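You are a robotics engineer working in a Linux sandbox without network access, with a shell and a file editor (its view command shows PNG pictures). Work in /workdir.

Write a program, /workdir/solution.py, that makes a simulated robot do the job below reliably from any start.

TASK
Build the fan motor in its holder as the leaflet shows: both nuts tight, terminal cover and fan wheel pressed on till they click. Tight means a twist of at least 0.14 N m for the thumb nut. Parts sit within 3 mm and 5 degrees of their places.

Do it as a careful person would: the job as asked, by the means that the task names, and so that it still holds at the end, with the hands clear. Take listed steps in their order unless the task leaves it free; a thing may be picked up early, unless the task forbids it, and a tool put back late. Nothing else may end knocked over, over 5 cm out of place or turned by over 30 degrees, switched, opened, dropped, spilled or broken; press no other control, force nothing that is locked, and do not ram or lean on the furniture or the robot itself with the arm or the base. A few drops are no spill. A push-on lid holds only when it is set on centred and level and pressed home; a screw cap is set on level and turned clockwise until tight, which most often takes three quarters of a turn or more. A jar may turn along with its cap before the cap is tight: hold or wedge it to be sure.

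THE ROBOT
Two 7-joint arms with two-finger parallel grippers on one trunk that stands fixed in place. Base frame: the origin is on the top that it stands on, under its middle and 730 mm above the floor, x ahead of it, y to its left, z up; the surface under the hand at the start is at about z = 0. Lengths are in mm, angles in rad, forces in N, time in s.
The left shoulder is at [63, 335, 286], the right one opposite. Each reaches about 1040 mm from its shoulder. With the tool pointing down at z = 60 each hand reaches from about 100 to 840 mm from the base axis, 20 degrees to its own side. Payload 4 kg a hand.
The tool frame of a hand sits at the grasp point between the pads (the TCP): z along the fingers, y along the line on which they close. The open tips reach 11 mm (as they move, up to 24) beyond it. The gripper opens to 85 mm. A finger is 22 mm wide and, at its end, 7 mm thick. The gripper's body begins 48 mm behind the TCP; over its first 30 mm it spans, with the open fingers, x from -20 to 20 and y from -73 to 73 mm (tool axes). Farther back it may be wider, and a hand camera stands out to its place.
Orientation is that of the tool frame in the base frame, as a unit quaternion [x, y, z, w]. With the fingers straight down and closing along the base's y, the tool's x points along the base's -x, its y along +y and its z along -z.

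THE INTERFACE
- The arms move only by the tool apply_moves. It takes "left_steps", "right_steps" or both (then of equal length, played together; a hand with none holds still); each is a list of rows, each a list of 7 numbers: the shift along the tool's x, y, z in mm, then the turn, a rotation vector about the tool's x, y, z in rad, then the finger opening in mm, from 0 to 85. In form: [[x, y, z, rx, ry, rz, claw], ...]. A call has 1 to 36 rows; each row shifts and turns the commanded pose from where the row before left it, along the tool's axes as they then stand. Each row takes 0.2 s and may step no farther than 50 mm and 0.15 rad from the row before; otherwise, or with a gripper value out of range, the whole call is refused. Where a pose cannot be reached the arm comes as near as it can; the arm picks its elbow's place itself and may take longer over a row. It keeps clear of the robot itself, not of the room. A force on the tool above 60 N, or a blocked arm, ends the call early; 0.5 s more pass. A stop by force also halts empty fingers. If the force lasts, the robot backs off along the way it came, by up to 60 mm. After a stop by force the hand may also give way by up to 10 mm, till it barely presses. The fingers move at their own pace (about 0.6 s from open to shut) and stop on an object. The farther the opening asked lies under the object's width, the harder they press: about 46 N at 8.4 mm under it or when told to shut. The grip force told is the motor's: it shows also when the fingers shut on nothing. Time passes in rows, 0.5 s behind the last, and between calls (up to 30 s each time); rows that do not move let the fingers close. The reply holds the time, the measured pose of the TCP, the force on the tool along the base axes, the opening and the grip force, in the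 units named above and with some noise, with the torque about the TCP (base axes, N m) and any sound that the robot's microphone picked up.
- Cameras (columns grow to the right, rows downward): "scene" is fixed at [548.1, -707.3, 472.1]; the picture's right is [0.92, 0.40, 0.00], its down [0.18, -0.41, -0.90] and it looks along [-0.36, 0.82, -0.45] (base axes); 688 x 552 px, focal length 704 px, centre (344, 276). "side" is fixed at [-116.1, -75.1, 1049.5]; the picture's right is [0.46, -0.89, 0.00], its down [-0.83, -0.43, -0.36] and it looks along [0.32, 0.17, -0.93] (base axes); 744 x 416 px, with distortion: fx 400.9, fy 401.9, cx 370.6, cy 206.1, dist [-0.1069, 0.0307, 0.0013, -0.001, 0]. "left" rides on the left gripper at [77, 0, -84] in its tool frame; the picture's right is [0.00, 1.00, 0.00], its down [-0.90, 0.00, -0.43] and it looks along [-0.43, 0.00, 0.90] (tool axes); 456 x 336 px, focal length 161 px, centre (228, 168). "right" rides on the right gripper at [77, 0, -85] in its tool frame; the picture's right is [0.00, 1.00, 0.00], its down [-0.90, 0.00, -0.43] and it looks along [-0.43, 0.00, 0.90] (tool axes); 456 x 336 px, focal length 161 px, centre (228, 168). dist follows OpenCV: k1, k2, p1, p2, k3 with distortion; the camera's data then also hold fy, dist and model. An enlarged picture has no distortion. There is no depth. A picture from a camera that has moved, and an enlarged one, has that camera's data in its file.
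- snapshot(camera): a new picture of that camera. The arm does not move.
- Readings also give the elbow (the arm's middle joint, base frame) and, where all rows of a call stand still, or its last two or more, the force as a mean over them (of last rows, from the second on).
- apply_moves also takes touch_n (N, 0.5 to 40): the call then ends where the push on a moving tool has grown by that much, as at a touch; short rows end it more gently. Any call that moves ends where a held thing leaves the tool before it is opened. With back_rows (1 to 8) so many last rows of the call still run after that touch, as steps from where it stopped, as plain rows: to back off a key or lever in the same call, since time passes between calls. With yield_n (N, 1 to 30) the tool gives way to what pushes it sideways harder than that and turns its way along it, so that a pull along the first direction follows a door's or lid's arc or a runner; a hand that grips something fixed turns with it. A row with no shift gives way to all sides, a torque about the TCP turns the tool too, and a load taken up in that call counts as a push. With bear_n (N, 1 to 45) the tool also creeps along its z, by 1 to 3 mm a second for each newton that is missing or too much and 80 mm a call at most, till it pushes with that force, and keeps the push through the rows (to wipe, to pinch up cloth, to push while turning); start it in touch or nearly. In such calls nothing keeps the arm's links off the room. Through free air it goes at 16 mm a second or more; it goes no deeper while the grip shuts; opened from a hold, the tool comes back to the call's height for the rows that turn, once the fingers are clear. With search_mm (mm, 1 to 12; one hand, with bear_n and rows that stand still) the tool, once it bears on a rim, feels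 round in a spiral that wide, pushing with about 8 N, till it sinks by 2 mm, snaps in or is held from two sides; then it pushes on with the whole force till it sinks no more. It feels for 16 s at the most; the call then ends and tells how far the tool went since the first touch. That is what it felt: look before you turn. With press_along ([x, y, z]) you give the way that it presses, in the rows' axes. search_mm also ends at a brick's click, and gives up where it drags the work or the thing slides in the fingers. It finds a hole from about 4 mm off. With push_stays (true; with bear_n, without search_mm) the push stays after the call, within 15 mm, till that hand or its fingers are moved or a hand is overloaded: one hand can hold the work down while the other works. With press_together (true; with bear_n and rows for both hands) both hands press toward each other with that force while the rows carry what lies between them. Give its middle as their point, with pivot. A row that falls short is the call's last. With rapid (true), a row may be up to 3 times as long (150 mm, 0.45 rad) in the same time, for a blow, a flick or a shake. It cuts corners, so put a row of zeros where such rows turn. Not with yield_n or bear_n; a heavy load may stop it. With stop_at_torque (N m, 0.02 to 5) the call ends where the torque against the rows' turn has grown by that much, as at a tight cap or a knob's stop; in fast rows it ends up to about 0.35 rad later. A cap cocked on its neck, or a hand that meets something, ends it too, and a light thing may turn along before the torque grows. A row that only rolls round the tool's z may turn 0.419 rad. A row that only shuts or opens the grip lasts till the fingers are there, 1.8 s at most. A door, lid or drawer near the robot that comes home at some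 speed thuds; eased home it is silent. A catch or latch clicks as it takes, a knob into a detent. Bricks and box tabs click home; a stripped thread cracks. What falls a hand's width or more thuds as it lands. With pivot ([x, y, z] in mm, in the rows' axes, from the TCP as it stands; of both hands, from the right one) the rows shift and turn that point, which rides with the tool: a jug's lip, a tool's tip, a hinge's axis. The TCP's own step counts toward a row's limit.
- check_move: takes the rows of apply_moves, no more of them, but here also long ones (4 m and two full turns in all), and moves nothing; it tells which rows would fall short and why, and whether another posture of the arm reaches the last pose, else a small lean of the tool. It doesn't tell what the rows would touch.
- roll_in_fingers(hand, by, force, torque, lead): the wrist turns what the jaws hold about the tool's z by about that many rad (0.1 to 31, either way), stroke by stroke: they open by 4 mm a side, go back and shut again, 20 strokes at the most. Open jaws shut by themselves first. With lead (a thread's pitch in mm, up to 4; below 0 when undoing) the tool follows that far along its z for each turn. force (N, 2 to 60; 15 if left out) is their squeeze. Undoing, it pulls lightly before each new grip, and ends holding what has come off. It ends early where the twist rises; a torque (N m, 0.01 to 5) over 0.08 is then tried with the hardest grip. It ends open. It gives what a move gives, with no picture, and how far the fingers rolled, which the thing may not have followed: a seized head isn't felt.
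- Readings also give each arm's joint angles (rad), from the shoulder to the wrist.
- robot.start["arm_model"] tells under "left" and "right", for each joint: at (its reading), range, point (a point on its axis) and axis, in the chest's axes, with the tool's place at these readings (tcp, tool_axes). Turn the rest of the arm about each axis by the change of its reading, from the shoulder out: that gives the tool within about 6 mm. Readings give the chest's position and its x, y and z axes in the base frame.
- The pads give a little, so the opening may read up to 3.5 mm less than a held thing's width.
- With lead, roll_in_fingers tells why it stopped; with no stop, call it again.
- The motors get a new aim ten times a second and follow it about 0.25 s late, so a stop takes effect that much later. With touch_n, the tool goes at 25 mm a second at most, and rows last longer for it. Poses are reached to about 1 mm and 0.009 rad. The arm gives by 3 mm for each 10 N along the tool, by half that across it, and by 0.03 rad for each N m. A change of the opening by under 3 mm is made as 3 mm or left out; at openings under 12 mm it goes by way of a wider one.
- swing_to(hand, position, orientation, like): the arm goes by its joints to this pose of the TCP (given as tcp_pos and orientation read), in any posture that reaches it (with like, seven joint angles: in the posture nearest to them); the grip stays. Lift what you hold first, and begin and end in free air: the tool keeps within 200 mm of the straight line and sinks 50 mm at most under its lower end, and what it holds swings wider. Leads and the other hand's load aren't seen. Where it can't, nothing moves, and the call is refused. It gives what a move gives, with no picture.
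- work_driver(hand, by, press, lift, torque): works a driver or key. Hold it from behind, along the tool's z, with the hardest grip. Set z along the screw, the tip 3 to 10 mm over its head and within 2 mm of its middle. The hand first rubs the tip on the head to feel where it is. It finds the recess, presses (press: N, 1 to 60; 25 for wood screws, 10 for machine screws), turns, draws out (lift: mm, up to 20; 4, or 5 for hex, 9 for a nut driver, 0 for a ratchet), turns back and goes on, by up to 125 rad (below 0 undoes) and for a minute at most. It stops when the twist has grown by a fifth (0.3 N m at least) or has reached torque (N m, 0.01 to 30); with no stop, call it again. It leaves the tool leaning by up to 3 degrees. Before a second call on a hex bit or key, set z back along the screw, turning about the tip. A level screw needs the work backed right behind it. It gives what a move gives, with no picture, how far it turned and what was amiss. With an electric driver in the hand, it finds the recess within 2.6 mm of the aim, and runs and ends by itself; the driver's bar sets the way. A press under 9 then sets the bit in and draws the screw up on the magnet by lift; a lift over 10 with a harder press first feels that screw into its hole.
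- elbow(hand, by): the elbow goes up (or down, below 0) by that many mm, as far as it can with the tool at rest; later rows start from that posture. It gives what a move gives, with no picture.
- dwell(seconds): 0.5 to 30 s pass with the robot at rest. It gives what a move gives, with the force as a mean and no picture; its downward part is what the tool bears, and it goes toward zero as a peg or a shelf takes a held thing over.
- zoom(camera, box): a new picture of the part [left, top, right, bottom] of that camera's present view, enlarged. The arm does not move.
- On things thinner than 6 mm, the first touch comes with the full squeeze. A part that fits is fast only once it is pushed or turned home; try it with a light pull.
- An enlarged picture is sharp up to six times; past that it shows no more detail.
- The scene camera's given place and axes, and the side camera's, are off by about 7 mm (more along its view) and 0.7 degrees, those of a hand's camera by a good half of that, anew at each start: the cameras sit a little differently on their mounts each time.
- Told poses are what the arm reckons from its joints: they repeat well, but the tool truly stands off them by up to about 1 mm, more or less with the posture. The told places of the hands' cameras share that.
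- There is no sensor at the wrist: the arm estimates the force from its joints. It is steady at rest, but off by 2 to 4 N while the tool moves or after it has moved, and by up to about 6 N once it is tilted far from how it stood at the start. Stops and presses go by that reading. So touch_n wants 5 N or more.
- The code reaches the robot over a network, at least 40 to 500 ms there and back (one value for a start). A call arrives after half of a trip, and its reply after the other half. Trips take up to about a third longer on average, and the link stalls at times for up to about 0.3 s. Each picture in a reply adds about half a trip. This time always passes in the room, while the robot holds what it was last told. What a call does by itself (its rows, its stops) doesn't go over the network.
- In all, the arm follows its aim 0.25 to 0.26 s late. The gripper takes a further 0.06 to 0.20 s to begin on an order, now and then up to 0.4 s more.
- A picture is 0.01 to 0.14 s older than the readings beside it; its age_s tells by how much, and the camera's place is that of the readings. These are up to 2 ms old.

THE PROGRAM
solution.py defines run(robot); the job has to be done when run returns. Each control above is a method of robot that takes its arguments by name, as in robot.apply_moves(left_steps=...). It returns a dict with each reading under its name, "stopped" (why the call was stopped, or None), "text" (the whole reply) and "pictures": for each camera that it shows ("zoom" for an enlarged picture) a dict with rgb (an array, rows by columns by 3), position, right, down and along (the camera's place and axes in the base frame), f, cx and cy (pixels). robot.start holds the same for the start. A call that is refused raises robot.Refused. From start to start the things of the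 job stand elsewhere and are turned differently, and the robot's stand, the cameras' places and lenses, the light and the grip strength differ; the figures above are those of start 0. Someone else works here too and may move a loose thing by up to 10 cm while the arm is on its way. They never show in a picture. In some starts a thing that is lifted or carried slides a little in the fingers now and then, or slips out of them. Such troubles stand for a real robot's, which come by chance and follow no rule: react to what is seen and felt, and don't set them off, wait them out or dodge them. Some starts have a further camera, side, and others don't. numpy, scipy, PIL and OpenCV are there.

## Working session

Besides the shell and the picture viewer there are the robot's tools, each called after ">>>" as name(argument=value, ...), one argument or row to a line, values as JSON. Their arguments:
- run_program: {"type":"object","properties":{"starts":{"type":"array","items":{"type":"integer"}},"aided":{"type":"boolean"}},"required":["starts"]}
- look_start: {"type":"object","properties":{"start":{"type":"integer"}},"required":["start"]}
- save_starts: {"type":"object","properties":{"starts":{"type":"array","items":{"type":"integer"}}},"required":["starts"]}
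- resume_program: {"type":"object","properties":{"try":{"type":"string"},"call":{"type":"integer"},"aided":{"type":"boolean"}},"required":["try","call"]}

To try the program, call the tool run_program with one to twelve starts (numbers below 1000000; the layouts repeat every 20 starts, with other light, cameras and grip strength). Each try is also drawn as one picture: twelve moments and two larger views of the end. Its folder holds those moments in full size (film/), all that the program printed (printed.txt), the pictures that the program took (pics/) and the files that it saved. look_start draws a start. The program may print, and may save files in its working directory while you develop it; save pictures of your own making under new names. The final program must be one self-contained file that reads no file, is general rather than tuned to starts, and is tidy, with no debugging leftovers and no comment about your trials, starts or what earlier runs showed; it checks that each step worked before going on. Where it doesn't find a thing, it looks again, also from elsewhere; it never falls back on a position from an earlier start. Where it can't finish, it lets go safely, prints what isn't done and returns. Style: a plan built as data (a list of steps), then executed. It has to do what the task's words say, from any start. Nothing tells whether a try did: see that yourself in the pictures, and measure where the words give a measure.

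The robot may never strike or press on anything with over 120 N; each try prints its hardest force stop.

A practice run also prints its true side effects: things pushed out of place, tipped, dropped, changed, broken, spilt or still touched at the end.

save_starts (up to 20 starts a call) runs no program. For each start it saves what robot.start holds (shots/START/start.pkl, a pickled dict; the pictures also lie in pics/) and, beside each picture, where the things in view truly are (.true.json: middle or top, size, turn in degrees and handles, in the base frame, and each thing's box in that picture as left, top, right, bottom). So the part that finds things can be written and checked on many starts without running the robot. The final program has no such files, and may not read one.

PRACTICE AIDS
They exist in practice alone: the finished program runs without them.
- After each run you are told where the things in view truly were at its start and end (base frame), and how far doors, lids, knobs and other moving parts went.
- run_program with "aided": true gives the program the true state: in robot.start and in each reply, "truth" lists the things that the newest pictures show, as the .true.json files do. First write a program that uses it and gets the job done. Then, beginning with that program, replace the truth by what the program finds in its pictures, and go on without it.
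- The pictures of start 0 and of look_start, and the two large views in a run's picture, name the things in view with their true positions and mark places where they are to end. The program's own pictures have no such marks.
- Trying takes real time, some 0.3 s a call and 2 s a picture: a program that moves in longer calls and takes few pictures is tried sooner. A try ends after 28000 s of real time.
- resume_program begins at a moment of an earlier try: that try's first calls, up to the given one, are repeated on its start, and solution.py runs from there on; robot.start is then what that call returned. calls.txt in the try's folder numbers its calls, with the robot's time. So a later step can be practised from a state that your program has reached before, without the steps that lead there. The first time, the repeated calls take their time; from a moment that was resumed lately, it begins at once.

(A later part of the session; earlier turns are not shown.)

View /workdir/tmp/sheet0.png

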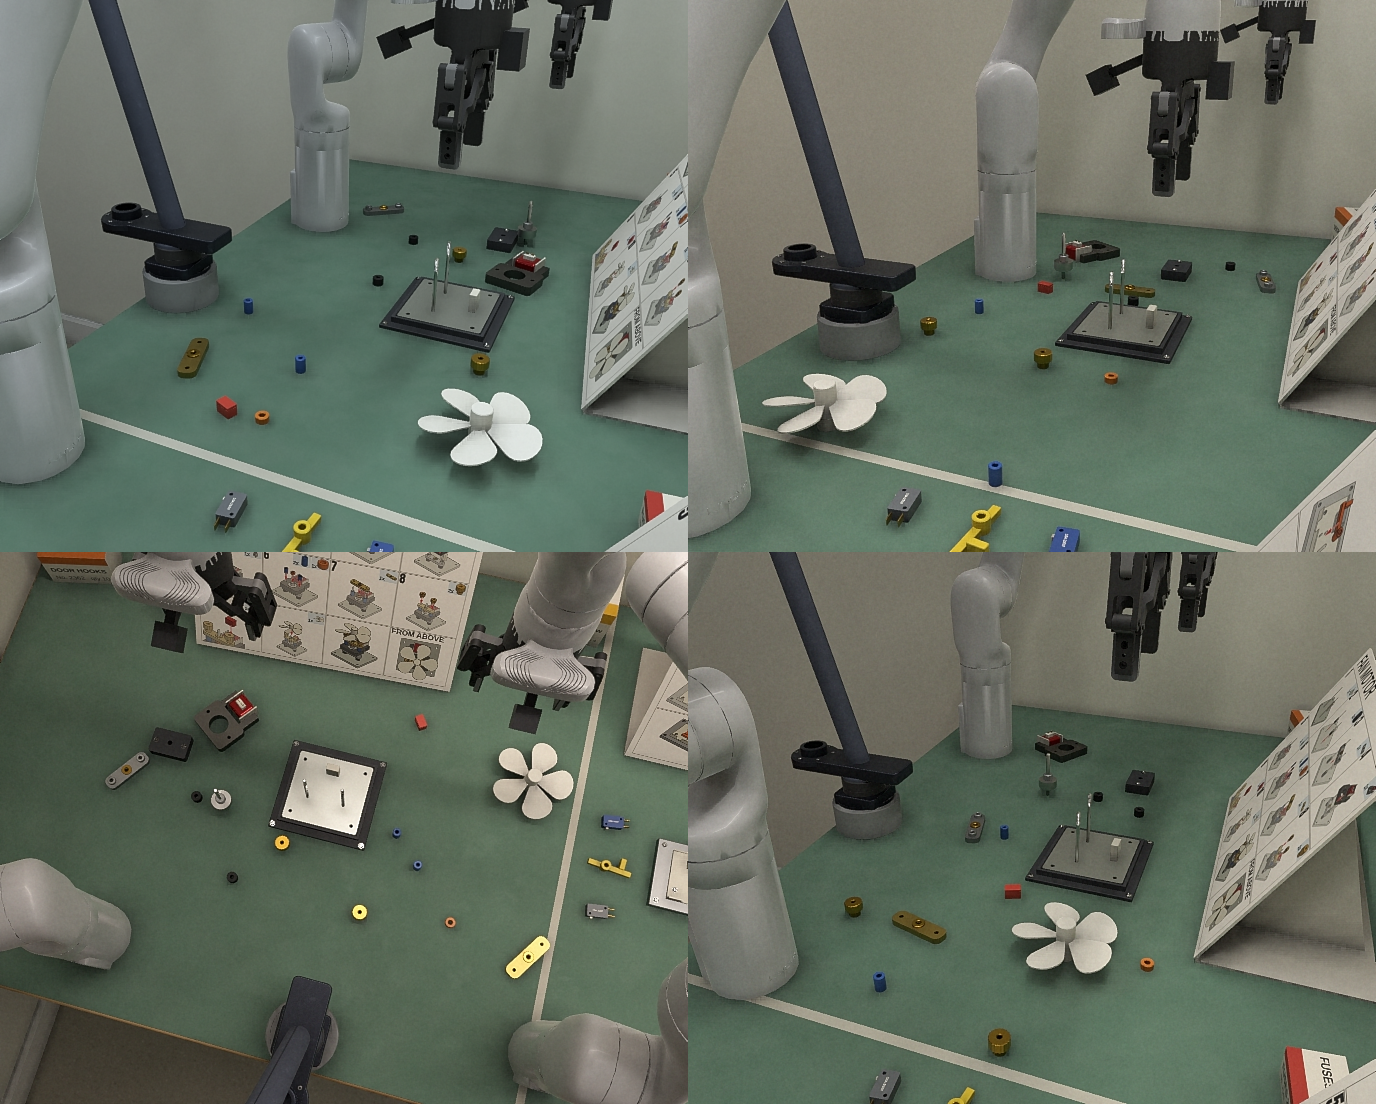

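View /workdir/tmp/sheet4.png

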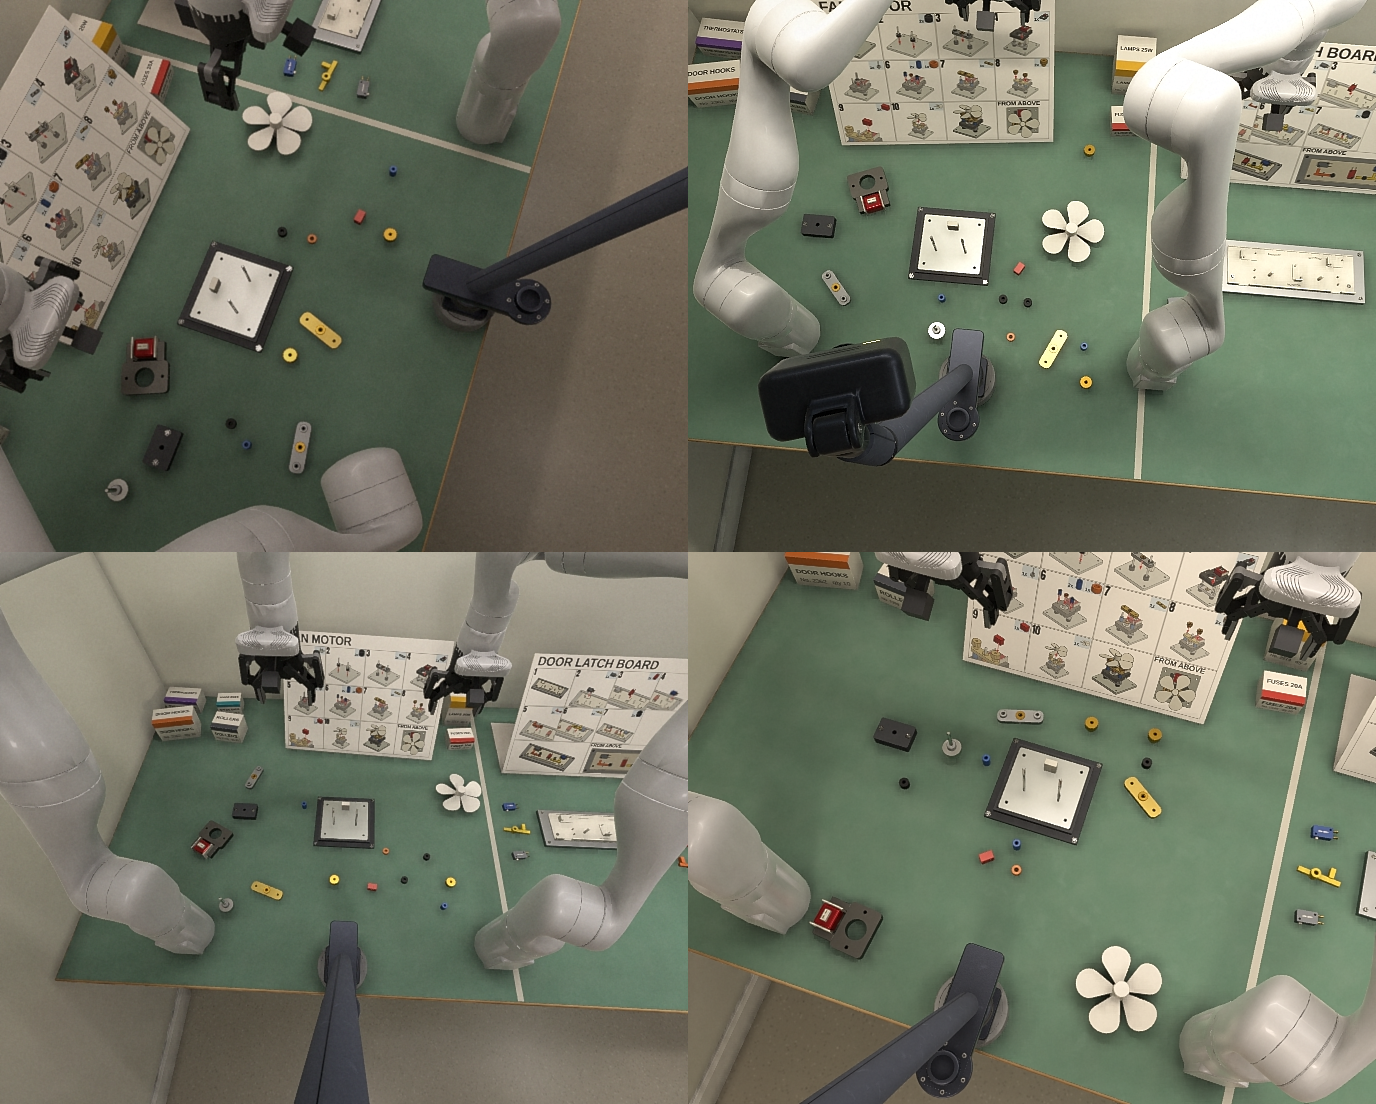

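```bash
cd /workdir; ls
```

```text
pics
shots
start0
tmp
```

```bash
cd /workdir; cat > solution.py <<'E'
import numpy as np, cv2
from scipy.spatial.transform import Rotation as Rot

def rows_to(pos, quat, tp, tR, claw, step=45, astep=0.14):
    R0 = Rot.from_quat(quat); p0=np.array(pos,float); tp=np.array(tp,float)
    rv=(R0.inv()*tR).as_rotvec()
    n=int(max(1,np.ceil(np.linalg.norm(tp-p0)/step),np.ceil(np.linalg.norm(rv)/astep)))
    rows=[]
    for i in range(n):
        Ri=R0*Rot.from_rotvec(rv*i/n)
        rows.append([*map(float,Ri.inv().apply((tp-p0)/n)),*map(float,rv/n),claw])
    return rows
DOWN=Rot.from_quat([0,1,0,0])
def save(r,name):
    for c,p in r['pictures'].items():
        cv2.imwrite(f'{name}_{c}.png',p['rgb'][:,:,::-1])
        print(name,c,p['rgb'].shape,{k:v for k,v in p.items() if k!='rgb'})
def run(robot):
    r=robot.start
    print([m for m in dir(robot) if not m.startswith('_')])
    # right hand: camera looking at leaflet
    tR=Rot.from_rotvec([0,-0.15,0])*DOWN
    r=robot.apply_moves(right_steps=rows_to(r['right_tcp_pos'],r['right_orientation'],[380,170,330],tR,85))
    print(r['text']); print(list(r.keys())); save(r,'a')
    r=robot.snapshot(camera='right'); save(r,'b'); print(r['text'])
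    for i,y in enumerate([40,100,160]):
        for j,x in enumerate([110,170,230,290]):
            r=robot.zoom(camera='right',box=[x,y,x+76,y+70]); save(r,f'z{i}{j}')
    print(r['text'])
E
```

```text
(no output)
```

>>> run_program(
  starts=[0],
)

```text
start 0: the program ran to its end; ended at 3 s after 14 calls; force stops 0; side effects: none; picture: runs/002_start0/film.png
truly, at the start (base frame, mm): rubber bush middle [235.0, 150.0, 6.0], turned 7.0 degrees; blue spacer middle [234.0, -96.0, 10.0], turned 74.0 degrees; rubber bush middle [234.0, 312.0, 6.0], turned 102.0 degrees; blue spacer middle [108.0, -1.0, 10.0], turned -92.0 degrees; grey bearing bridge middle [141.0, 420.0, 7.0], turned 37.0 degrees; stator middle [420.0, 255.0, 15.0], turned -15.0 degrees; rotor middle [404.0, 385.0, 38.0], turned -131.0 degrees; orange thrust collar middle [239.0, -195.0, 4.0], turned -152.0 degrees; gold bearing strap middle [107.0, -129.0, 6.0], turned 110.0 degrees; thumb nut middle [321.0, 276.0, 10.0], turned -123.0 degrees; thumb nut middle [425.0, -11.0, 10.0], turned 85.0 degrees; terminal cover middle [198.0, -199.0, 7.0], turned 158.0 degrees; fan wheel middle [458.0, -138.0, 24.0], turned 59.0 degrees; fan bracket middle [354.0, 110.0, 49.0], turned -90.0 degrees; roller carton middle [639.0, 460.0, 28.0], turned -97.0 degrees; leaflet middle [623.0, 176.0, 133.0], turned -85.0 degrees
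truly, at the end (base frame, mm): rubber bush middle [235.0, 150.0, 6.0], turned 7.0 degrees; blue spacer middle [234.0, -96.0, 10.0], turned 74.0 degrees; rubber bush middle [234.0, 312.0, 6.0], turned 102.0 degrees; blue spacer middle [108.0, -1.0, 10.0], turned -92.0 degrees; grey bearing bridge middle [141.0, 420.0, 7.0], turned 37.0 degrees; stator middle [420.0, 255.0, 15.0], turned -15.0 degrees; rotor middle [404.0, 385.0, 38.0], turned -131.0 degrees; orange thrust collar middle [239.0, -195.0, 4.0], turned -152.0 degrees; gold bearing strap middle [107.0, -129.0, 6.0], turned 110.0 degrees; thumb nut middle [321.0, 276.0, 10.0], turned -123.0 degrees; thumb nut middle [425.0, -11.0, 10.0], turned 85.0 degrees; terminal cover middle [198.0, -199.0, 7.0], turned 158.0 degrees; fan wheel middle [458.0, -138.0, 24.0], turned 59.0 degrees; fan bracket middle [354.0, 110.0, 49.0], turned -90.0 degrees; roller carton middle [639.0, 460.0, 28.0], turned -97.0 degrees; leaflet middle [623.0, 176.0, 133.0], turned -85.0 degrees
 0.5631]), 'along': array([ 5.631e-01, -4.000e-04, -8.264e-01]), 'f': 771.4, 'cx': 36.0, 'cy': 614.4, 'age_s': 0.022}
z03 zoom (336, 456, 3) {'position': array([289.8, 170.5, 400.4]), 'right': array([-8.e-04,  1.e+00, -9.e-04]), 'down': array([0.8265, 0.0011, 0.563 ]), 'along': array([ 5.630e-01, -3.000e-04, -8.265e-01]), 'f': 771.4, 'cx': -252.0, 'cy': 614.4, 'age_s': 0.019}
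z10 zoom (336, 456, 3) {'position': array([289.8, 170.5, 400.4]), 'right': array([-8.e-04,  1.e+00, -8.e-04]), 'down': array([0.8265, 0.0011, 0.5629]), 'along': array([ 5.629e-01, -2.000e-04, -8.265e-01]), 'f': 771.4, 'cx': 612.0, 'cy': 326.4, 'age_s': 0.05}
z11 zoom (336, 456, 3) {'position': array([289.8, 170.5, 400.5]), 'right': array([-9.e-04,  1.e+00, -8.e-04]), 'down': array([0.8265, 0.0011, 0.5629]), 'along': array([ 5.629e-01, -2.000e-04, -8.265e-01]), 'f': 771.4, 'cx': 324.0, 'cy': 326.4, 'age_s': 0.037}
z12 zoom (336, 456, 3) {'position': array([289.8, 170.5, 400.5]), 'right': array([-9.e-04,  1.e+00, -8.e-04]), 'down': array([0.8265, 0.0011, 0.5629]), 'along': array([ 5.629e-01, -1.000e-04, -8.265e-01]), 'f': 771.4, 'cx': 36.0, 'cy': 326.4, 'age_s': 0.044}
z13 zoom (336, 456, 3) {'position': array([289.8, 170.5, 400.5]), 'right': array([-9.e-04,  1.e+00, -8.e-04]), 'down': array([0.8265, 0.0011, 0.5629]), 'along': array([ 5.629e-01, -2.000e-04, -8.265e-01]), 'f': 771.4, 'cx': -252.0, 'cy': 326.4, 'age_s': 0.031}
z20 zoom (336, 456, 3) {'position': array([289.8, 170.5, 400.5]), 'right': array([-9.e-04,  1.e+00, -8.e-04]), 'down': array([0.8265, 0.0011, 0.5629]), 'along': array([ 5.629e-01, -2.000e-04, -8.265e-01]), 'f': 771.4, 'cx': 612.0, 'cy': 38.4, 'age_s': 0.038}
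z21 zoom (336, 456, 3) {'position': array([289.8, 170.5, 400.5]), 'right': array([-9.e-04,  1.e+00, -9.e-04]), 'down': array([0.8266, 0.0012, 0.5629]), 'along': array([ 5.629e-01, -2.000e-04, -8.266e-01]), 'f': 771.4, 'cx': 324.0, 'cy': 38.4, 'age_s': 0.035}
z22 zoom (336, 456, 3) {'position': array([289.8, 170.5, 400.4]), 'right': array([-9.e-04,  1.e+00, -9.e-04]), 'down': array([0.8266, 0.0012, 0.5629]), 'along': array([ 5.629e-01, -3.000e-04, -8.266e-01]), 'f': 771.4, 'cx': 36.0, 'cy': 38.4, 'age_s': 0.042}
z23 zoom (336, 456, 3) {'position': array([289.8, 170.5, 400.4]), 'right': array([-9.e-04,  1.e+00, -9.e-04]), 'down': array([0.8266, 0.0012, 0.5629]), 'along': array([ 5.629e-01, -3.000e-04, -8.266e-01]), 'f': 771.4, 'cx': -252.0, 'cy': 38.4, 'age_s': 0.039}
4.80 times; it has an f, cx and cy of its own
```

```bash
cd /workdir; ls runs/* | head -60; head -c 3000 runs/002_start0/printed.txt; cat runs/002_start0/calls.txt
```

```text
b_right.png
calls.txt
film
film.png
pics
printed.txt
solution.py
z00_zoom.png
z01_zoom.png
z02_zoom.png
z03_zoom.png
z10_zoom.png
z11_zoom.png
z12_zoom.png
z13_zoom.png
z20_zoom.png
z21_zoom.png
z22_zoom.png
z23_zoom.png
['Refused', 'start']
time: 1.5
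left_tcp_pos: [418.2, 429.0, 267.0]
left_orientation: [-0.001, 1.0, 0.0, 0.0]
left_wrist_force: [0.5, 0.0, 0.0]
left_ft_torque: [-0.04, 0.08, 0.01]
left_gripper_width: 85.3
left_grip_force: 0.0
left_joint angles: [0.56, 0.286, 1.07, 1.799, -0.267, 1.213, -2.555]
left_elbow: [170.0, 270.9, 688.2]
right_tcp_pos: [379.6, 169.8, 329.6]
right_orientation: [0.0, 0.997, -0.001, 0.075]
right_wrist_force: [2.2, -1.7, -1.8]
right_ft_torque: [0.43, 0.05, 0.03]
right_gripper_width: 85.3
right_grip_force: 0.0
right_joint angles: [1.065, 0.654, -0.007, 0.866, 0.136, 1.552, 2.073]
right_elbow: [188.8, -109.0, 620.1]
right joints allow a turn about the tool's z of: [5.585, -1.047]
chest position: [0.1, 0.0, 285.8]
chest axes: [[1.0, 0.0001, 0.0], [-0.0001, 1.0, 0.0], [0.0, 0.0, 1.0]]
['stopped', 'text', 'time', 'left_tcp_pos', 'left_orientation', 'left_wrist_force', 'left_ft_torque', 'left_gripper_width', 'left_grip_force', 'left_joint angles', 'left_elbow', 'right_tcp_pos', 'right_orientation', 'right_wrist_force', 'right_ft_torque', 'right_gripper_width', 'right_grip_force', 'right_joint angles', 'right_elbow', "right joints allow a turn about the tool's z of", 'chest position', 'chest axes', 'pictures']
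b right (336, 456, 3) {'position': array([289.3, 171. , 400.3]), 'right': array([-0.001 ,  1.    , -0.0022]), 'down': array([0.8271, 0.0021, 0.5621]), 'along': array([ 0.5621, -0.0013, -0.8271]), 'f': 160.7, 'cx': 228.0, 'cy': 168.0, 'age_s': 0.031}
taken
z00 zoom (336, 456, 3) {'position': array([289.6, 170.8, 400.3]), 'right': array([-7.0e-04,  1.0e+00, -1.8e-03]), 'down': array([0.8264, 0.0016, 0.5632]), 'along': array([ 0.5632, -0.0011, -0.8264]), 'f': 771.4, 'cx': 612.0, 'cy': 614.4, 'age_s': 0.038}
z01 zoom (336, 456, 3) {'position': array([289.7, 170.7, 400.4]), 'right': array([-8.0e-04,  1.0e+00, -1.2e-03]), 'down': array([0.8263, 0.0013, 0.5633]), 'along': array([ 5.633e-01, -6.000e-04, -8.263e-01]), 'f': 771.4, 'cx': 324.0, 'cy': 614.4, 'age_s': 0.025}
z02 zoom (336, 456, 3) {'position': array([289.8, 170.6, 400.4]), 'right': array([-8.e-04,  1.e+00, -1.e-03]), 'down': array([0.8264, 0.0012, 0.5631]), 'along': array([ 5.631e-01, -4.000e-04, -8.264e-01]), 'f': 771.4, 'cx': 36.0, 'cy': 614.4, 'age_s': 0.022}
z03 zoom (336, 456, 3) {'position': array([289.8, 170.5, 400.4]), 'right': array([-8.e-04,  1.e+00, -9.e-04]), 'down': array([0.8265, 0.0011, 0.563 ]), 'along': array([ 5.630e-01, -3.000e-04, -8.265e-01]), 'f': 771.4, 'cx': -252.0, 'cy': 614.4, 'age_s': 0.019}
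z10 zoom (336, 456, 3) {'position': array([289.8, 170.5, 400.4]), 'right': array([-8.e-04,  1.e+00, -8.e-04]), 'down': array([0.8265, 0.0011, 0.5629]), 'along': array([ 5.629e-01, -2.000e-04, -8.265e-01]), 'f': 771.4, 'cx': 612.0, 'cy': 326.4, 'age_s': 0.05}
z11 zoom (336, 456, 3) {'position': array([289.8, 170.5, 400.5]), 'right': array([-9.e-04,  1.e+00, -8.e-04]), 'down': array([0.8265, 0.0011, 0.5629]), 'along': array([ 5.629e-01, -2.000e-04, -8.265e-01]), '1 1.5 s apply_moves
2 1.6 s snapshot
3 1.7 s zoom
4 1.8 s zoom
5 2.0 s zoom
6 2.1 s zoom
7 2.2 s zoom
8 2.3 s zoom
9 2.5 s zoom
10 2.6 s zoom
11 2.7 s zoom
12 2.9 s zoom
13 3.0 s zoom
14 3.1 s zoom
```

View /workdir/runs/002_start0/b_right.png

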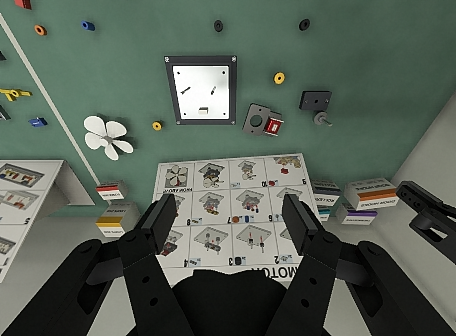

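```bash
cd /workdir; cat > solution.py <<'E'
import numpy as np, cv2
from scipy.spatial.transform import Rotation as Rot

def rows_to(pos, quat, tp, tR, claw, step=45, astep=0.14):
    R0 = Rot.from_quat(quat); p0=np.array(pos,float); tp=np.array(tp,float)
    rv=(R0.inv()*tR).as_rotvec()
    n=int(max(1,np.ceil(np.linalg.norm(tp-p0)/step),np.ceil(np.linalg.norm(rv)/astep)))
    rows=[]
    for i in range(n):
        Ri=R0*Rot.from_rotvec(rv*i/n)
        rows.append([*map(float,Ri.inv().apply((tp-p0)/n)),*map(float,rv/n),claw])
    return rows
DOWN=Rot.from_quat([0,1,0,0])
def proj(p,X):
    d=np.array(X)-p['position']; z=d@p['along']
    return p['cx']+p['f']*(d@p['right'])/z, p['cy']+p['f']*(d@p['down'])/z
def run(robot):
    r=robot.start
    tR=Rot.from_rotvec([0,-0.9,0])*DOWN
    r=robot.apply_moves(right_steps=rows_to(r['right_tcp_pos'],r['right_orientation'],[500,170,330],tR,85))
    robot.dwell(seconds=1)
    r=robot.snapshot(camera='right'); p=r['pictures']['right']
    cv2.imwrite('full.png',p['rgb'][::-1,::-1,::-1])
    a=np.radians(-85); u=np.array([np.cos(a),np.sin(a),0]); n=np.array([-u[1],u[0],0])
    c=np.array([623,176,0.])
    for i in range(3):
        for j in range(4):
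            t=0.88*(2.5-i)/3+0.02
            X=c+u*(j-1.5)*101+n*(-96+t*190)+np.array([0,0,265*t])
            x,y=proj(p,X)
            w=54;h=40
            r=robot.zoom(camera='right',box=[int(x-w),int(max(0,y-h)),int(x+w),int(y+h)])
            cv2.imwrite(f'z{i}{j}.png',r['pictures']['zoom']['rgb'][::-1,::-1,::-1])
E
```

```text
(no output)
```

>>> run_program(
  starts=[0],
)

```text
start 0: the program ran to its end; ended at 5 s after 15 calls; force stops 0; side effects: none; picture: runs/003_start0/film.png
truly, at the start (base frame, mm): rubber bush middle [235.0, 150.0, 6.0], turned 7.0 degrees; blue spacer middle [234.0, -96.0, 10.0], turned 74.0 degrees; rubber bush middle [234.0, 312.0, 6.0], turned 102.0 degrees; blue spacer middle [108.0, -1.0, 10.0], turned -92.0 degrees; grey bearing bridge middle [141.0, 420.0, 7.0], turned 37.0 degrees; stator middle [420.0, 255.0, 15.0], turned -15.0 degrees; rotor middle [404.0, 385.0, 38.0], turned -131.0 degrees; orange thrust collar middle [239.0, -195.0, 4.0], turned -152.0 degrees; gold bearing strap middle [107.0, -129.0, 6.0], turned 110.0 degrees; thumb nut middle [321.0, 276.0, 10.0], turned -123.0 degrees; thumb nut middle [425.0, -11.0, 10.0], turned 85.0 degrees; terminal cover middle [198.0, -199.0, 7.0], turned 158.0 degrees; fan wheel middle [458.0, -138.0, 24.0], turned 59.0 degrees; fan bracket middle [354.0, 110.0, 49.0], turned -90.0 degrees; roller carton middle [639.0, 460.0, 28.0], turned -97.0 degrees; leaflet middle [623.0, 176.0, 133.0], turned -85.0 degrees
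truly, at the end (base frame, mm): rubber bush middle [235.0, 150.0, 6.0], turned 7.0 degrees; blue spacer middle [234.0, -96.0, 10.0], turned 74.0 degrees; rubber bush middle [234.0, 312.0, 6.0], turned 102.0 degrees; blue spacer middle [108.0, -1.0, 10.0], turned -92.0 degrees; grey bearing bridge middle [141.0, 420.0, 7.0], turned 37.0 degrees; stator middle [420.0, 255.0, 15.0], turned -15.0 degrees; rotor middle [404.0, 385.0, 38.0], turned -131.0 degrees; orange thrust collar middle [239.0, -195.0, 4.0], turned -152.0 degrees; gold bearing strap middle [107.0, -129.0, 6.0], turned 110.0 degrees; thumb nut middle [321.0, 276.0, 10.0], turned -123.0 degrees; thumb nut middle [425.0, -11.0, 10.0], turned 85.0 degrees; terminal cover middle [198.0, -199.0, 7.0], turned 158.0 degrees; fan wheel middle [458.0, -138.0, 24.0], turned 59.0 degrees; leaflet middle [623.0, 176.0, 133.0], turned -85.0 degrees; roller carton middle [639.0, 460.0, 28.0], turned -97.0 degrees; fan bracket middle [354.0, 110.0, 49.0], turned -90.0 degrees
```

```bash
cd /workdir/runs/003_start0; python3 -c "
import cv2,numpy as np
a=[[cv2.imread(f'z{i}{j}.png') for j in range(4)] for i in range(3)]
for i in range(3):
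    r=[cv2.resize(x,None,fx=1.6,fy=1.6,interpolation=cv2.INTER_CUBIC) for x in a[i]]
    cv2.imwrite(f'/workdir/tmp/leaf{i}.png',np.vstack([np.hstack(r[:2]),np.hstack(r[2:])]))
"
```

```text
(no output)
```

View /workdir/tmp/leaf0.png

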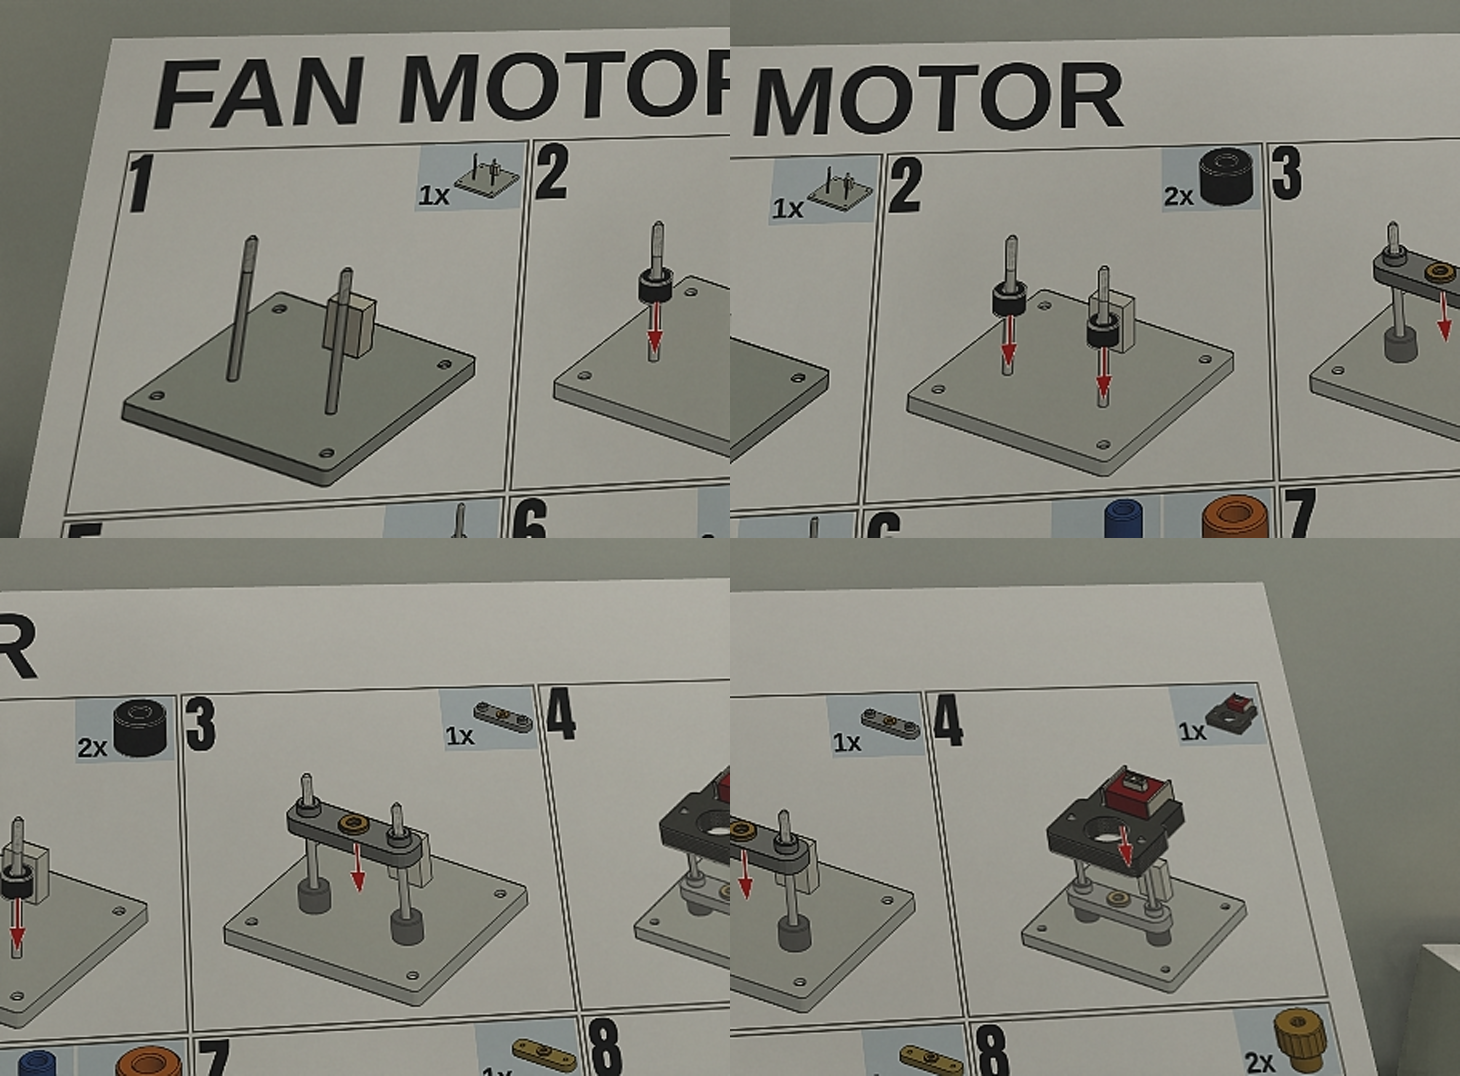

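View /workdir/tmp/leaf1.png

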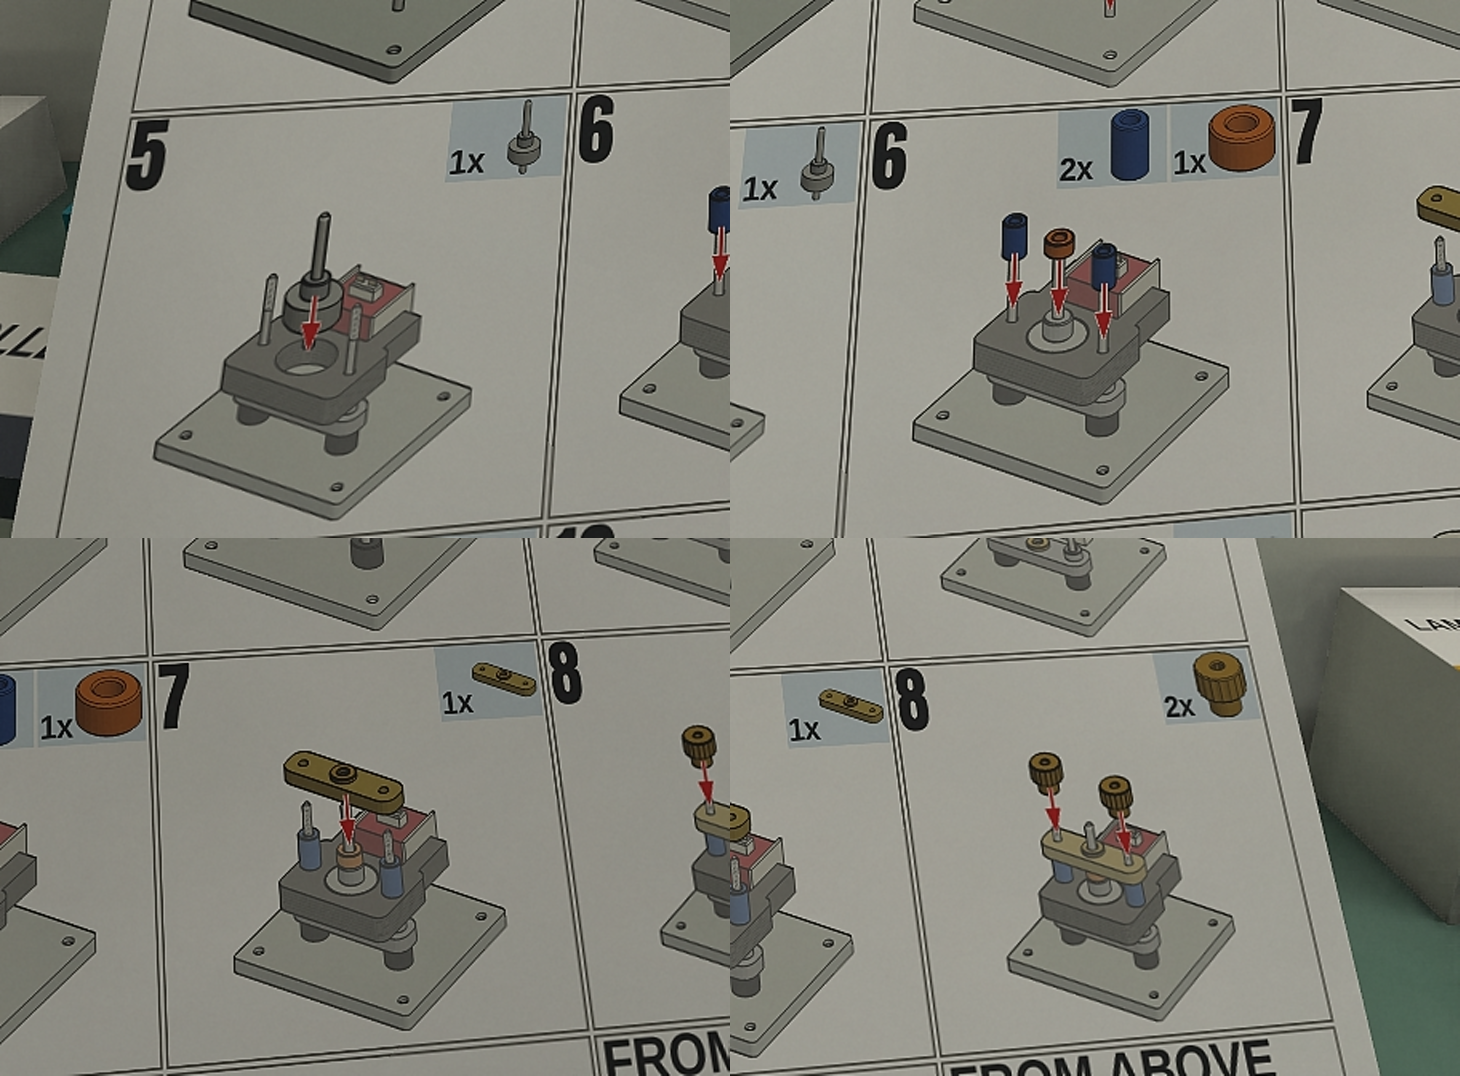

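View /workdir/tmp/leaf2.png

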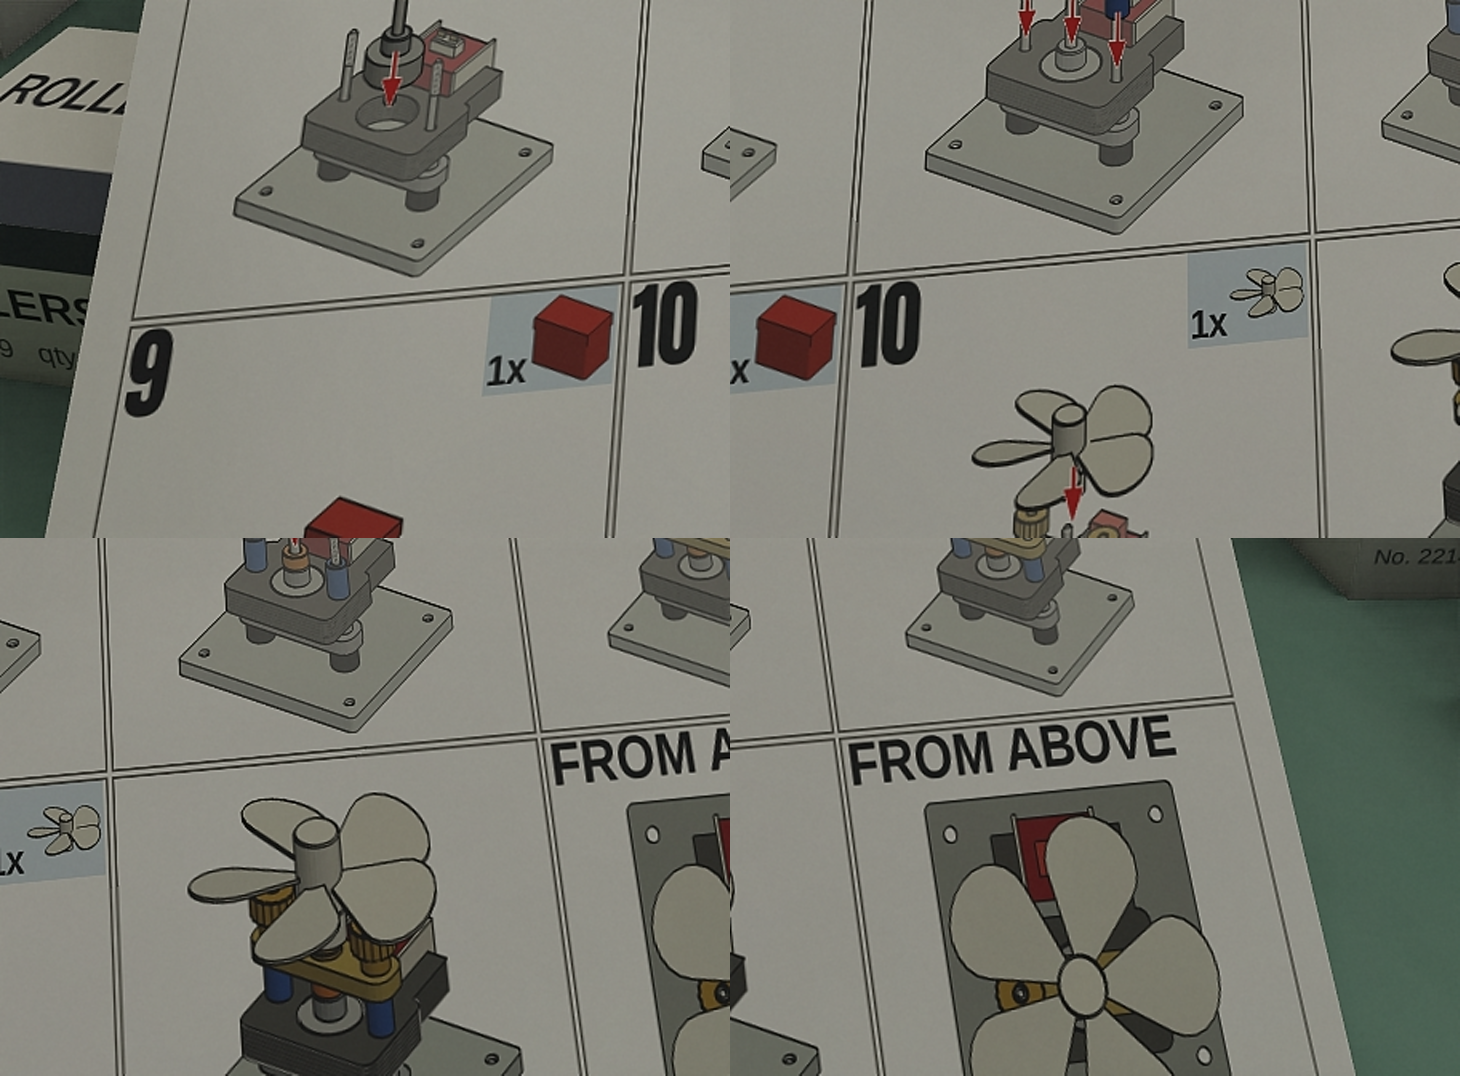

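```bash
cd /workdir; ls runs/003_start0/pics | head; cat runs/003_start0/pics/$(ls runs/003_start0/pics | grep json | tail -1); ls runs/003_start0/film
cat > tmp/xlib.py <<'E'
import numpy as np, cv2, pickle
from scipy.spatial.transform import Rotation as Rot
DOWN=Rot.from_quat([0,1,0,0])
def ori(yaw=0,tilt=0):
    "yaw deg about base z; tilt deg about the tool's y (+ makes the camera look more level)"
    return Rot.from_euler('z',yaw,degrees=True)*Rot.from_rotvec([0,-np.radians(tilt),0])*DOWN
def rows_to(pos, R0, tp, tR, claw, step=45, astep=0.14):
    p0=np.array(pos,float); tp=np.array(tp,float)
    rv=(R0.inv()*tR).as_rotvec()
    n=int(max(1,np.ceil(np.linalg.norm(tp-p0)/step),np.ceil(np.linalg.norm(rv)/astep)))
    rows=[]
    for i in range(n):
        Ri=R0*Rot.from_rotvec(rv*i/n)
        rows.append([*map(float,Ri.inv().apply((tp-p0)/n)),*map(float,rv/n),claw])
    return rows
def proj(p,X):
    d=np.array(X,float)-p['position']; z=d@p['along']
    return p['cx']+p['f']*(d@p['right'])/z, p['cy']+p['f']*(d@p['down'])/z, z
class X:
    def __init__(s,robot):
        s.robot=robot; s.r=robot.start; s.claw={'left':85,'right':85}; s.log=[]
    def pose(s,h): return np.array(s.r[h+'_tcp_pos']),Rot.from_quat(s.r[h+'_orientation'])
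    def go(s,h,p,R=None,claw=None,step=45,settle=0,**kw):
        p0,R0=s.pose(h)
        if claw is not None: s.claw[h]=claw
        rows=rows_to(p0,R0,p,R0 if R is None else R,s.claw[h],step=step)+[[0,0,0,0,0,0,s.claw[h]]]*settle
        s.r=s.robot.apply_moves(**{h+'_steps':rows},**kw)
        if s.r['stopped']: print('STOP',s.r['stopped'])
        return s.r
    def show(s,h,tag=''):
        r=s.r; print(tag,'t',r['time'],r[h+'_tcp_pos'],r[h+'_orientation'],'F',r[h+'_wrist_force'],'T',r[h+'_ft_torque'],'w',r[h+'_gripper_width'],r[h+'_grip_force'],'q',r[h+'_joint angles'])
    def snap(s,h,name=None):
        p=s.robot.snapshot(camera=h)['pictures'][h]; s.keep(p,name,h); return p
    def keep(s,p,name,h):
        if name:
            cv2.imwrite(name+'.png',p['rgb'][:,:,::-1])
            pickle.dump({'pic':p,'r':{k:v for k,v in s.r.items() if k not in('pictures',)},'hand':h},open(name+'.pkl','wb'))
    def cam(s,h):
        p,R=s.pose(h); M=R.as_matrix()
        return dict(position=p+M@[77,0,-84.5],right=M@[0,1,0],down=M@[-0.903,0,-0.43],along=M@[-0.43,0,0.903],f=160.7,cx=228,cy=168)
    def zoom(s,h,Xp,rad,name=None):
        u,v,z=proj(s.cam(h),Xp); hh=max(28,160.7*rad/z); w=hh*456/336
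        u=np.clip(u,w,456-w); v=np.clip(v,hh,336-hh)
        p=s.robot.zoom(camera=h,box=[float(u-w),float(v-hh),float(u+w),float(v+hh)])['pictures']['zoom']; s.keep(p,name,h); return p
    def view(s,h,Xp,yaw,elev,dist,tilt=0,**kw):
        "camera at that distance and elevation (deg) from the point"
        R=ori(yaw,tilt); d=Rot.from_euler('z',yaw,degrees=True).apply([-np.cos(np.radians(elev)),0,np.sin(np.radians(elev))])
        c=np.array(Xp,float)+d*dist
        return s.go(h,c-R.apply([77,0,-84.5]),R,settle=4,**kw)
E
cat tmp/xlib.py > solution.py; cat >> solution.py <<'E'
def run(robot):
    x=X(robot)
    x.go('right',[500,170,330],ori(0,51),settle=4)
    a=np.radians(-85); u=np.array([np.cos(a),np.sin(a),0]); n=np.array([-u[1],u[0],0])
    t=0.07
    x.zoom('right',np.array([623,176,0.])+u*(-1.5)*101+n*(-96+t*190)+np.array([0,0,265*t]),55,'p9')
    x.go('right',[380,0,260],ori(0))
    R={'bush':([235,150,6],14),'spacer':([234,-96,10],14),'collar':([239,-195,4],14),'cover':([198,-199,7],16),'strap':([107,-129,6],42),'nut':([425,-11,10],16),'fan':([458,-138,24],65)}
    for k,(P,rad) in R.items():
        d=170 if k!='fan' else 200
        if k=='bush': d=215
        x.go('right',[*x.pose('right')[0][:2],150])
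        x.view('right',P,-60 if k in('strap','cover') else 0,90,d); x.show('right',k); x.zoom('right',P,rad,k+'_top')
    x.go('right',[*x.pose('right')[0][:2],200])
    P=[354,110,12]
    x.view('right',P,0,90,240); x.zoom('right',P,80,'br_top'); x.snap('right','br_full')
    x.view('right',[354,110,50],0,55,230); x.zoom('right',[354,110,50],70,'br_obl');x.zoom('right',[354,83,85],10,'br_tip')
    x.go('right',[380,-200,260],ori(0))
    L={'stator':([420,255,15],52),'rotor':([404,385,38],40),'bridge':([141,420,7],42)}
    for k,(P,rad) in L.items():
        if k=='bridge':
            x.go('left',[300,480,200],ori(-90))
            x.view('left',P,-150,90,200)
        else: x.view('left',P,0,90,200)
        x.show('left',k); x.zoom('left',P,rad,k+'_top')
E
```

```text
000_left.json
000_left.png
000_right.json
000_right.png
000_scene.json
000_scene.png
000_side.json
000_side.png
003_right.json
003_right.png
{"position": [385.4, 171.2, 322.0], "right": [0.0035, 1.0, -0.0008], "down": [0.2273, -0.0, 0.9738], "along": [0.9738, -0.0036, -0.2273], "f": 678.5, "cx": 646.0, "cy": 709.3, "age_s": 0.039}00_0s.png
01_0s.png
02_0s.png
03_5s.png
04_5s.png
05_5s.png
06_5s.png
07_5s.png
08_5s.png
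09_5s.png
10_5s.png
11_5s.png
```

>>> run_program(
  starts=[0],
)

```text
start 0: the program ran to its end; ended at 48 s after 39 calls; force stops 0; side effects: none; picture: runs/004_start0/film.png
truly, at the start (base frame, mm): rubber bush middle [235.0, 150.0, 6.0], turned 7.0 degrees; blue spacer middle [234.0, -96.0, 10.0], turned 74.0 degrees; rubber bush middle [234.0, 312.0, 6.0], turned 102.0 degrees; blue spacer middle [108.0, -1.0, 10.0], turned -92.0 degrees; grey bearing bridge middle [141.0, 420.0, 7.0], turned 37.0 degrees; stator middle [420.0, 255.0, 15.0], turned -15.0 degrees; rotor middle [404.0, 385.0, 38.0], turned -131.0 degrees; orange thrust collar middle [239.0, -195.0, 4.0], turned -152.0 degrees; gold bearing strap middle [107.0, -129.0, 6.0], turned 110.0 degrees; thumb nut middle [321.0, 276.0, 10.0], turned -123.0 degrees; thumb nut middle [425.0, -11.0, 10.0], turned 85.0 degrees; terminal cover middle [198.0, -199.0, 7.0], turned 158.0 degrees; fan wheel middle [458.0, -138.0, 24.0], turned 59.0 degrees; fan bracket middle [354.0, 110.0, 49.0], turned -90.0 degrees; roller carton middle [639.0, 460.0, 28.0], turned -97.0 degrees; leaflet middle [623.0, 176.0, 133.0], turned -85.0 degrees
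truly, at the end (base frame, mm): rubber bush middle [235.0, 150.0, 6.0], turned 7.0 degrees; blue spacer middle [234.0, -96.0, 10.0], turned 74.0 degrees; rubber bush middle [234.0, 312.0, 6.0], turned 102.0 degrees; blue spacer middle [108.0, -1.0, 10.0], turned -92.0 degrees; grey bearing bridge middle [141.0, 420.0, 7.0], turned 37.0 degrees; stator middle [420.0, 255.0, 15.0], turned -15.0 degrees; rotor middle [404.0, 385.0, 38.0], turned -131.0 degrees; orange thrust collar middle [239.0, -195.0, 4.0], turned -152.0 degrees; gold bearing strap middle [107.0, -129.0, 6.0], turned 110.0 degrees; thumb nut middle [321.0, 276.0, 10.0], turned -123.0 degrees; thumb nut middle [425.0, -11.0, 10.0], turned 85.0 degrees; terminal cover middle [198.0, -199.0, 7.0], turned 158.0 degrees; fan wheel middle [458.0, -138.0, 24.0], turned 59.0 degrees; blue microswitch middle [418.0, -325.0, 6.0], turned -82.0 degrees; yellow latch lever middle [355.0, -328.0, 7.0], turned -96.0 degrees; grey microswitch middle [278.0, -325.0, 6.0], turned -82.0 degrees
bush t 8.4 [311.6, 150.2, 136.7] [0.003, 1.0, 0.0, 0.0] F [0.0, -1.0, -0.9] T [0.18, -0.09, -0.06] w 85.3 0.1 q [1.086, 0.703, 0.002, 1.405, -0.002, 1.035, 2.053]
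spacer t 11.9 [311.0, -95.6, 95.8] [-0.003, 1.0, 0.002, 0.0] F [-0.5, -2.3, -0.9] T [0.19, -0.13, -0.06] w 85.3 0.0 q [0.724, 0.422, -0.026, 2.147, 0.017, 0.569, 2.382]
collar t 15.0 [315.4, -194.8, 89.9] [0.001, 1.0, -0.002, -0.001] F [-0.6, -0.3, -0.6] T [0.01, -0.07, -0.03] w 85.3 0.0 q [0.483, 0.36, -0.002, 2.313, 0.007, 0.473, 2.649]
cover t 18.4 [250.3, -254.0, 102.0] [0.418, 0.909, 0.0, -0.001] F [0.4, -1.2, -0.4] T [0.11, 0.07, -0.02] w 85.3 0.0 q [0.119, 0.204, -0.293, 2.531, 0.141, 0.421, 1.745]
strap t 21.3 [213.5, -232.5, 129.8] [0.448, 0.894, 0.0, -0.001] F [0.9, -0.5, -0.2] T [0.14, -0.06, -0.05] w 85.3 0.2 q [-0.073, 0.072, -0.653, 2.529, 0.079, 0.56, 1.566]
nut t 25.3 [502.5, -12.1, 94.0] [0.001, 1.0, 0.0, -0.001] F [0.3, -3.2, -0.1] T [0.39, -0.1, -0.14] w 85.3 0.0 q [0.26, 0.881, -0.679, 1.419, 0.592, 1.052, 2.082]
fan t 28.4 [534.4, -137.8, 139.7] [0.001, 1.0, 0.0, -0.001] F [0.4, -1.5, -0.4] T [0.09, -0.06, -0.08] w 85.3 0.0 q [-0.035, 0.766, -0.737, 1.501, 0.553, 1.091, 2.316]
stator t 39.9 [496.1, 255.0, 130.7] [-0.001, 1.0, 0.0, 0.0] F [2.0, 0.7, -0.7] T [-0.2, 0.48, 0.08] w 85.3 0.1 q [0.728, 0.637, 0.859, 1.808, -0.579, 0.967, -2.768]
rotor t 42.0 [481.7, 385.2, 153.5] [-0.001, 1.0, 0.0, 0.0] F [1.9, -1.1, -0.1] T [0.02, 0.34, 0.0] w 85.3 0.0 q [0.468, 0.567, 0.888, 1.836, -0.522, 0.99, -2.499]
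bridge t 47.4 [186.3, 430.6, 161.1] [0.868, 0.497, 0.0, 0.0] F [2.3, -1.7, -0.3] T [0.26, 0.45, 0.05] w 85.3 0.1 q [-0.326, -0.133, 0.312, 2.532, 0.061, 0.737, -0.449]
```

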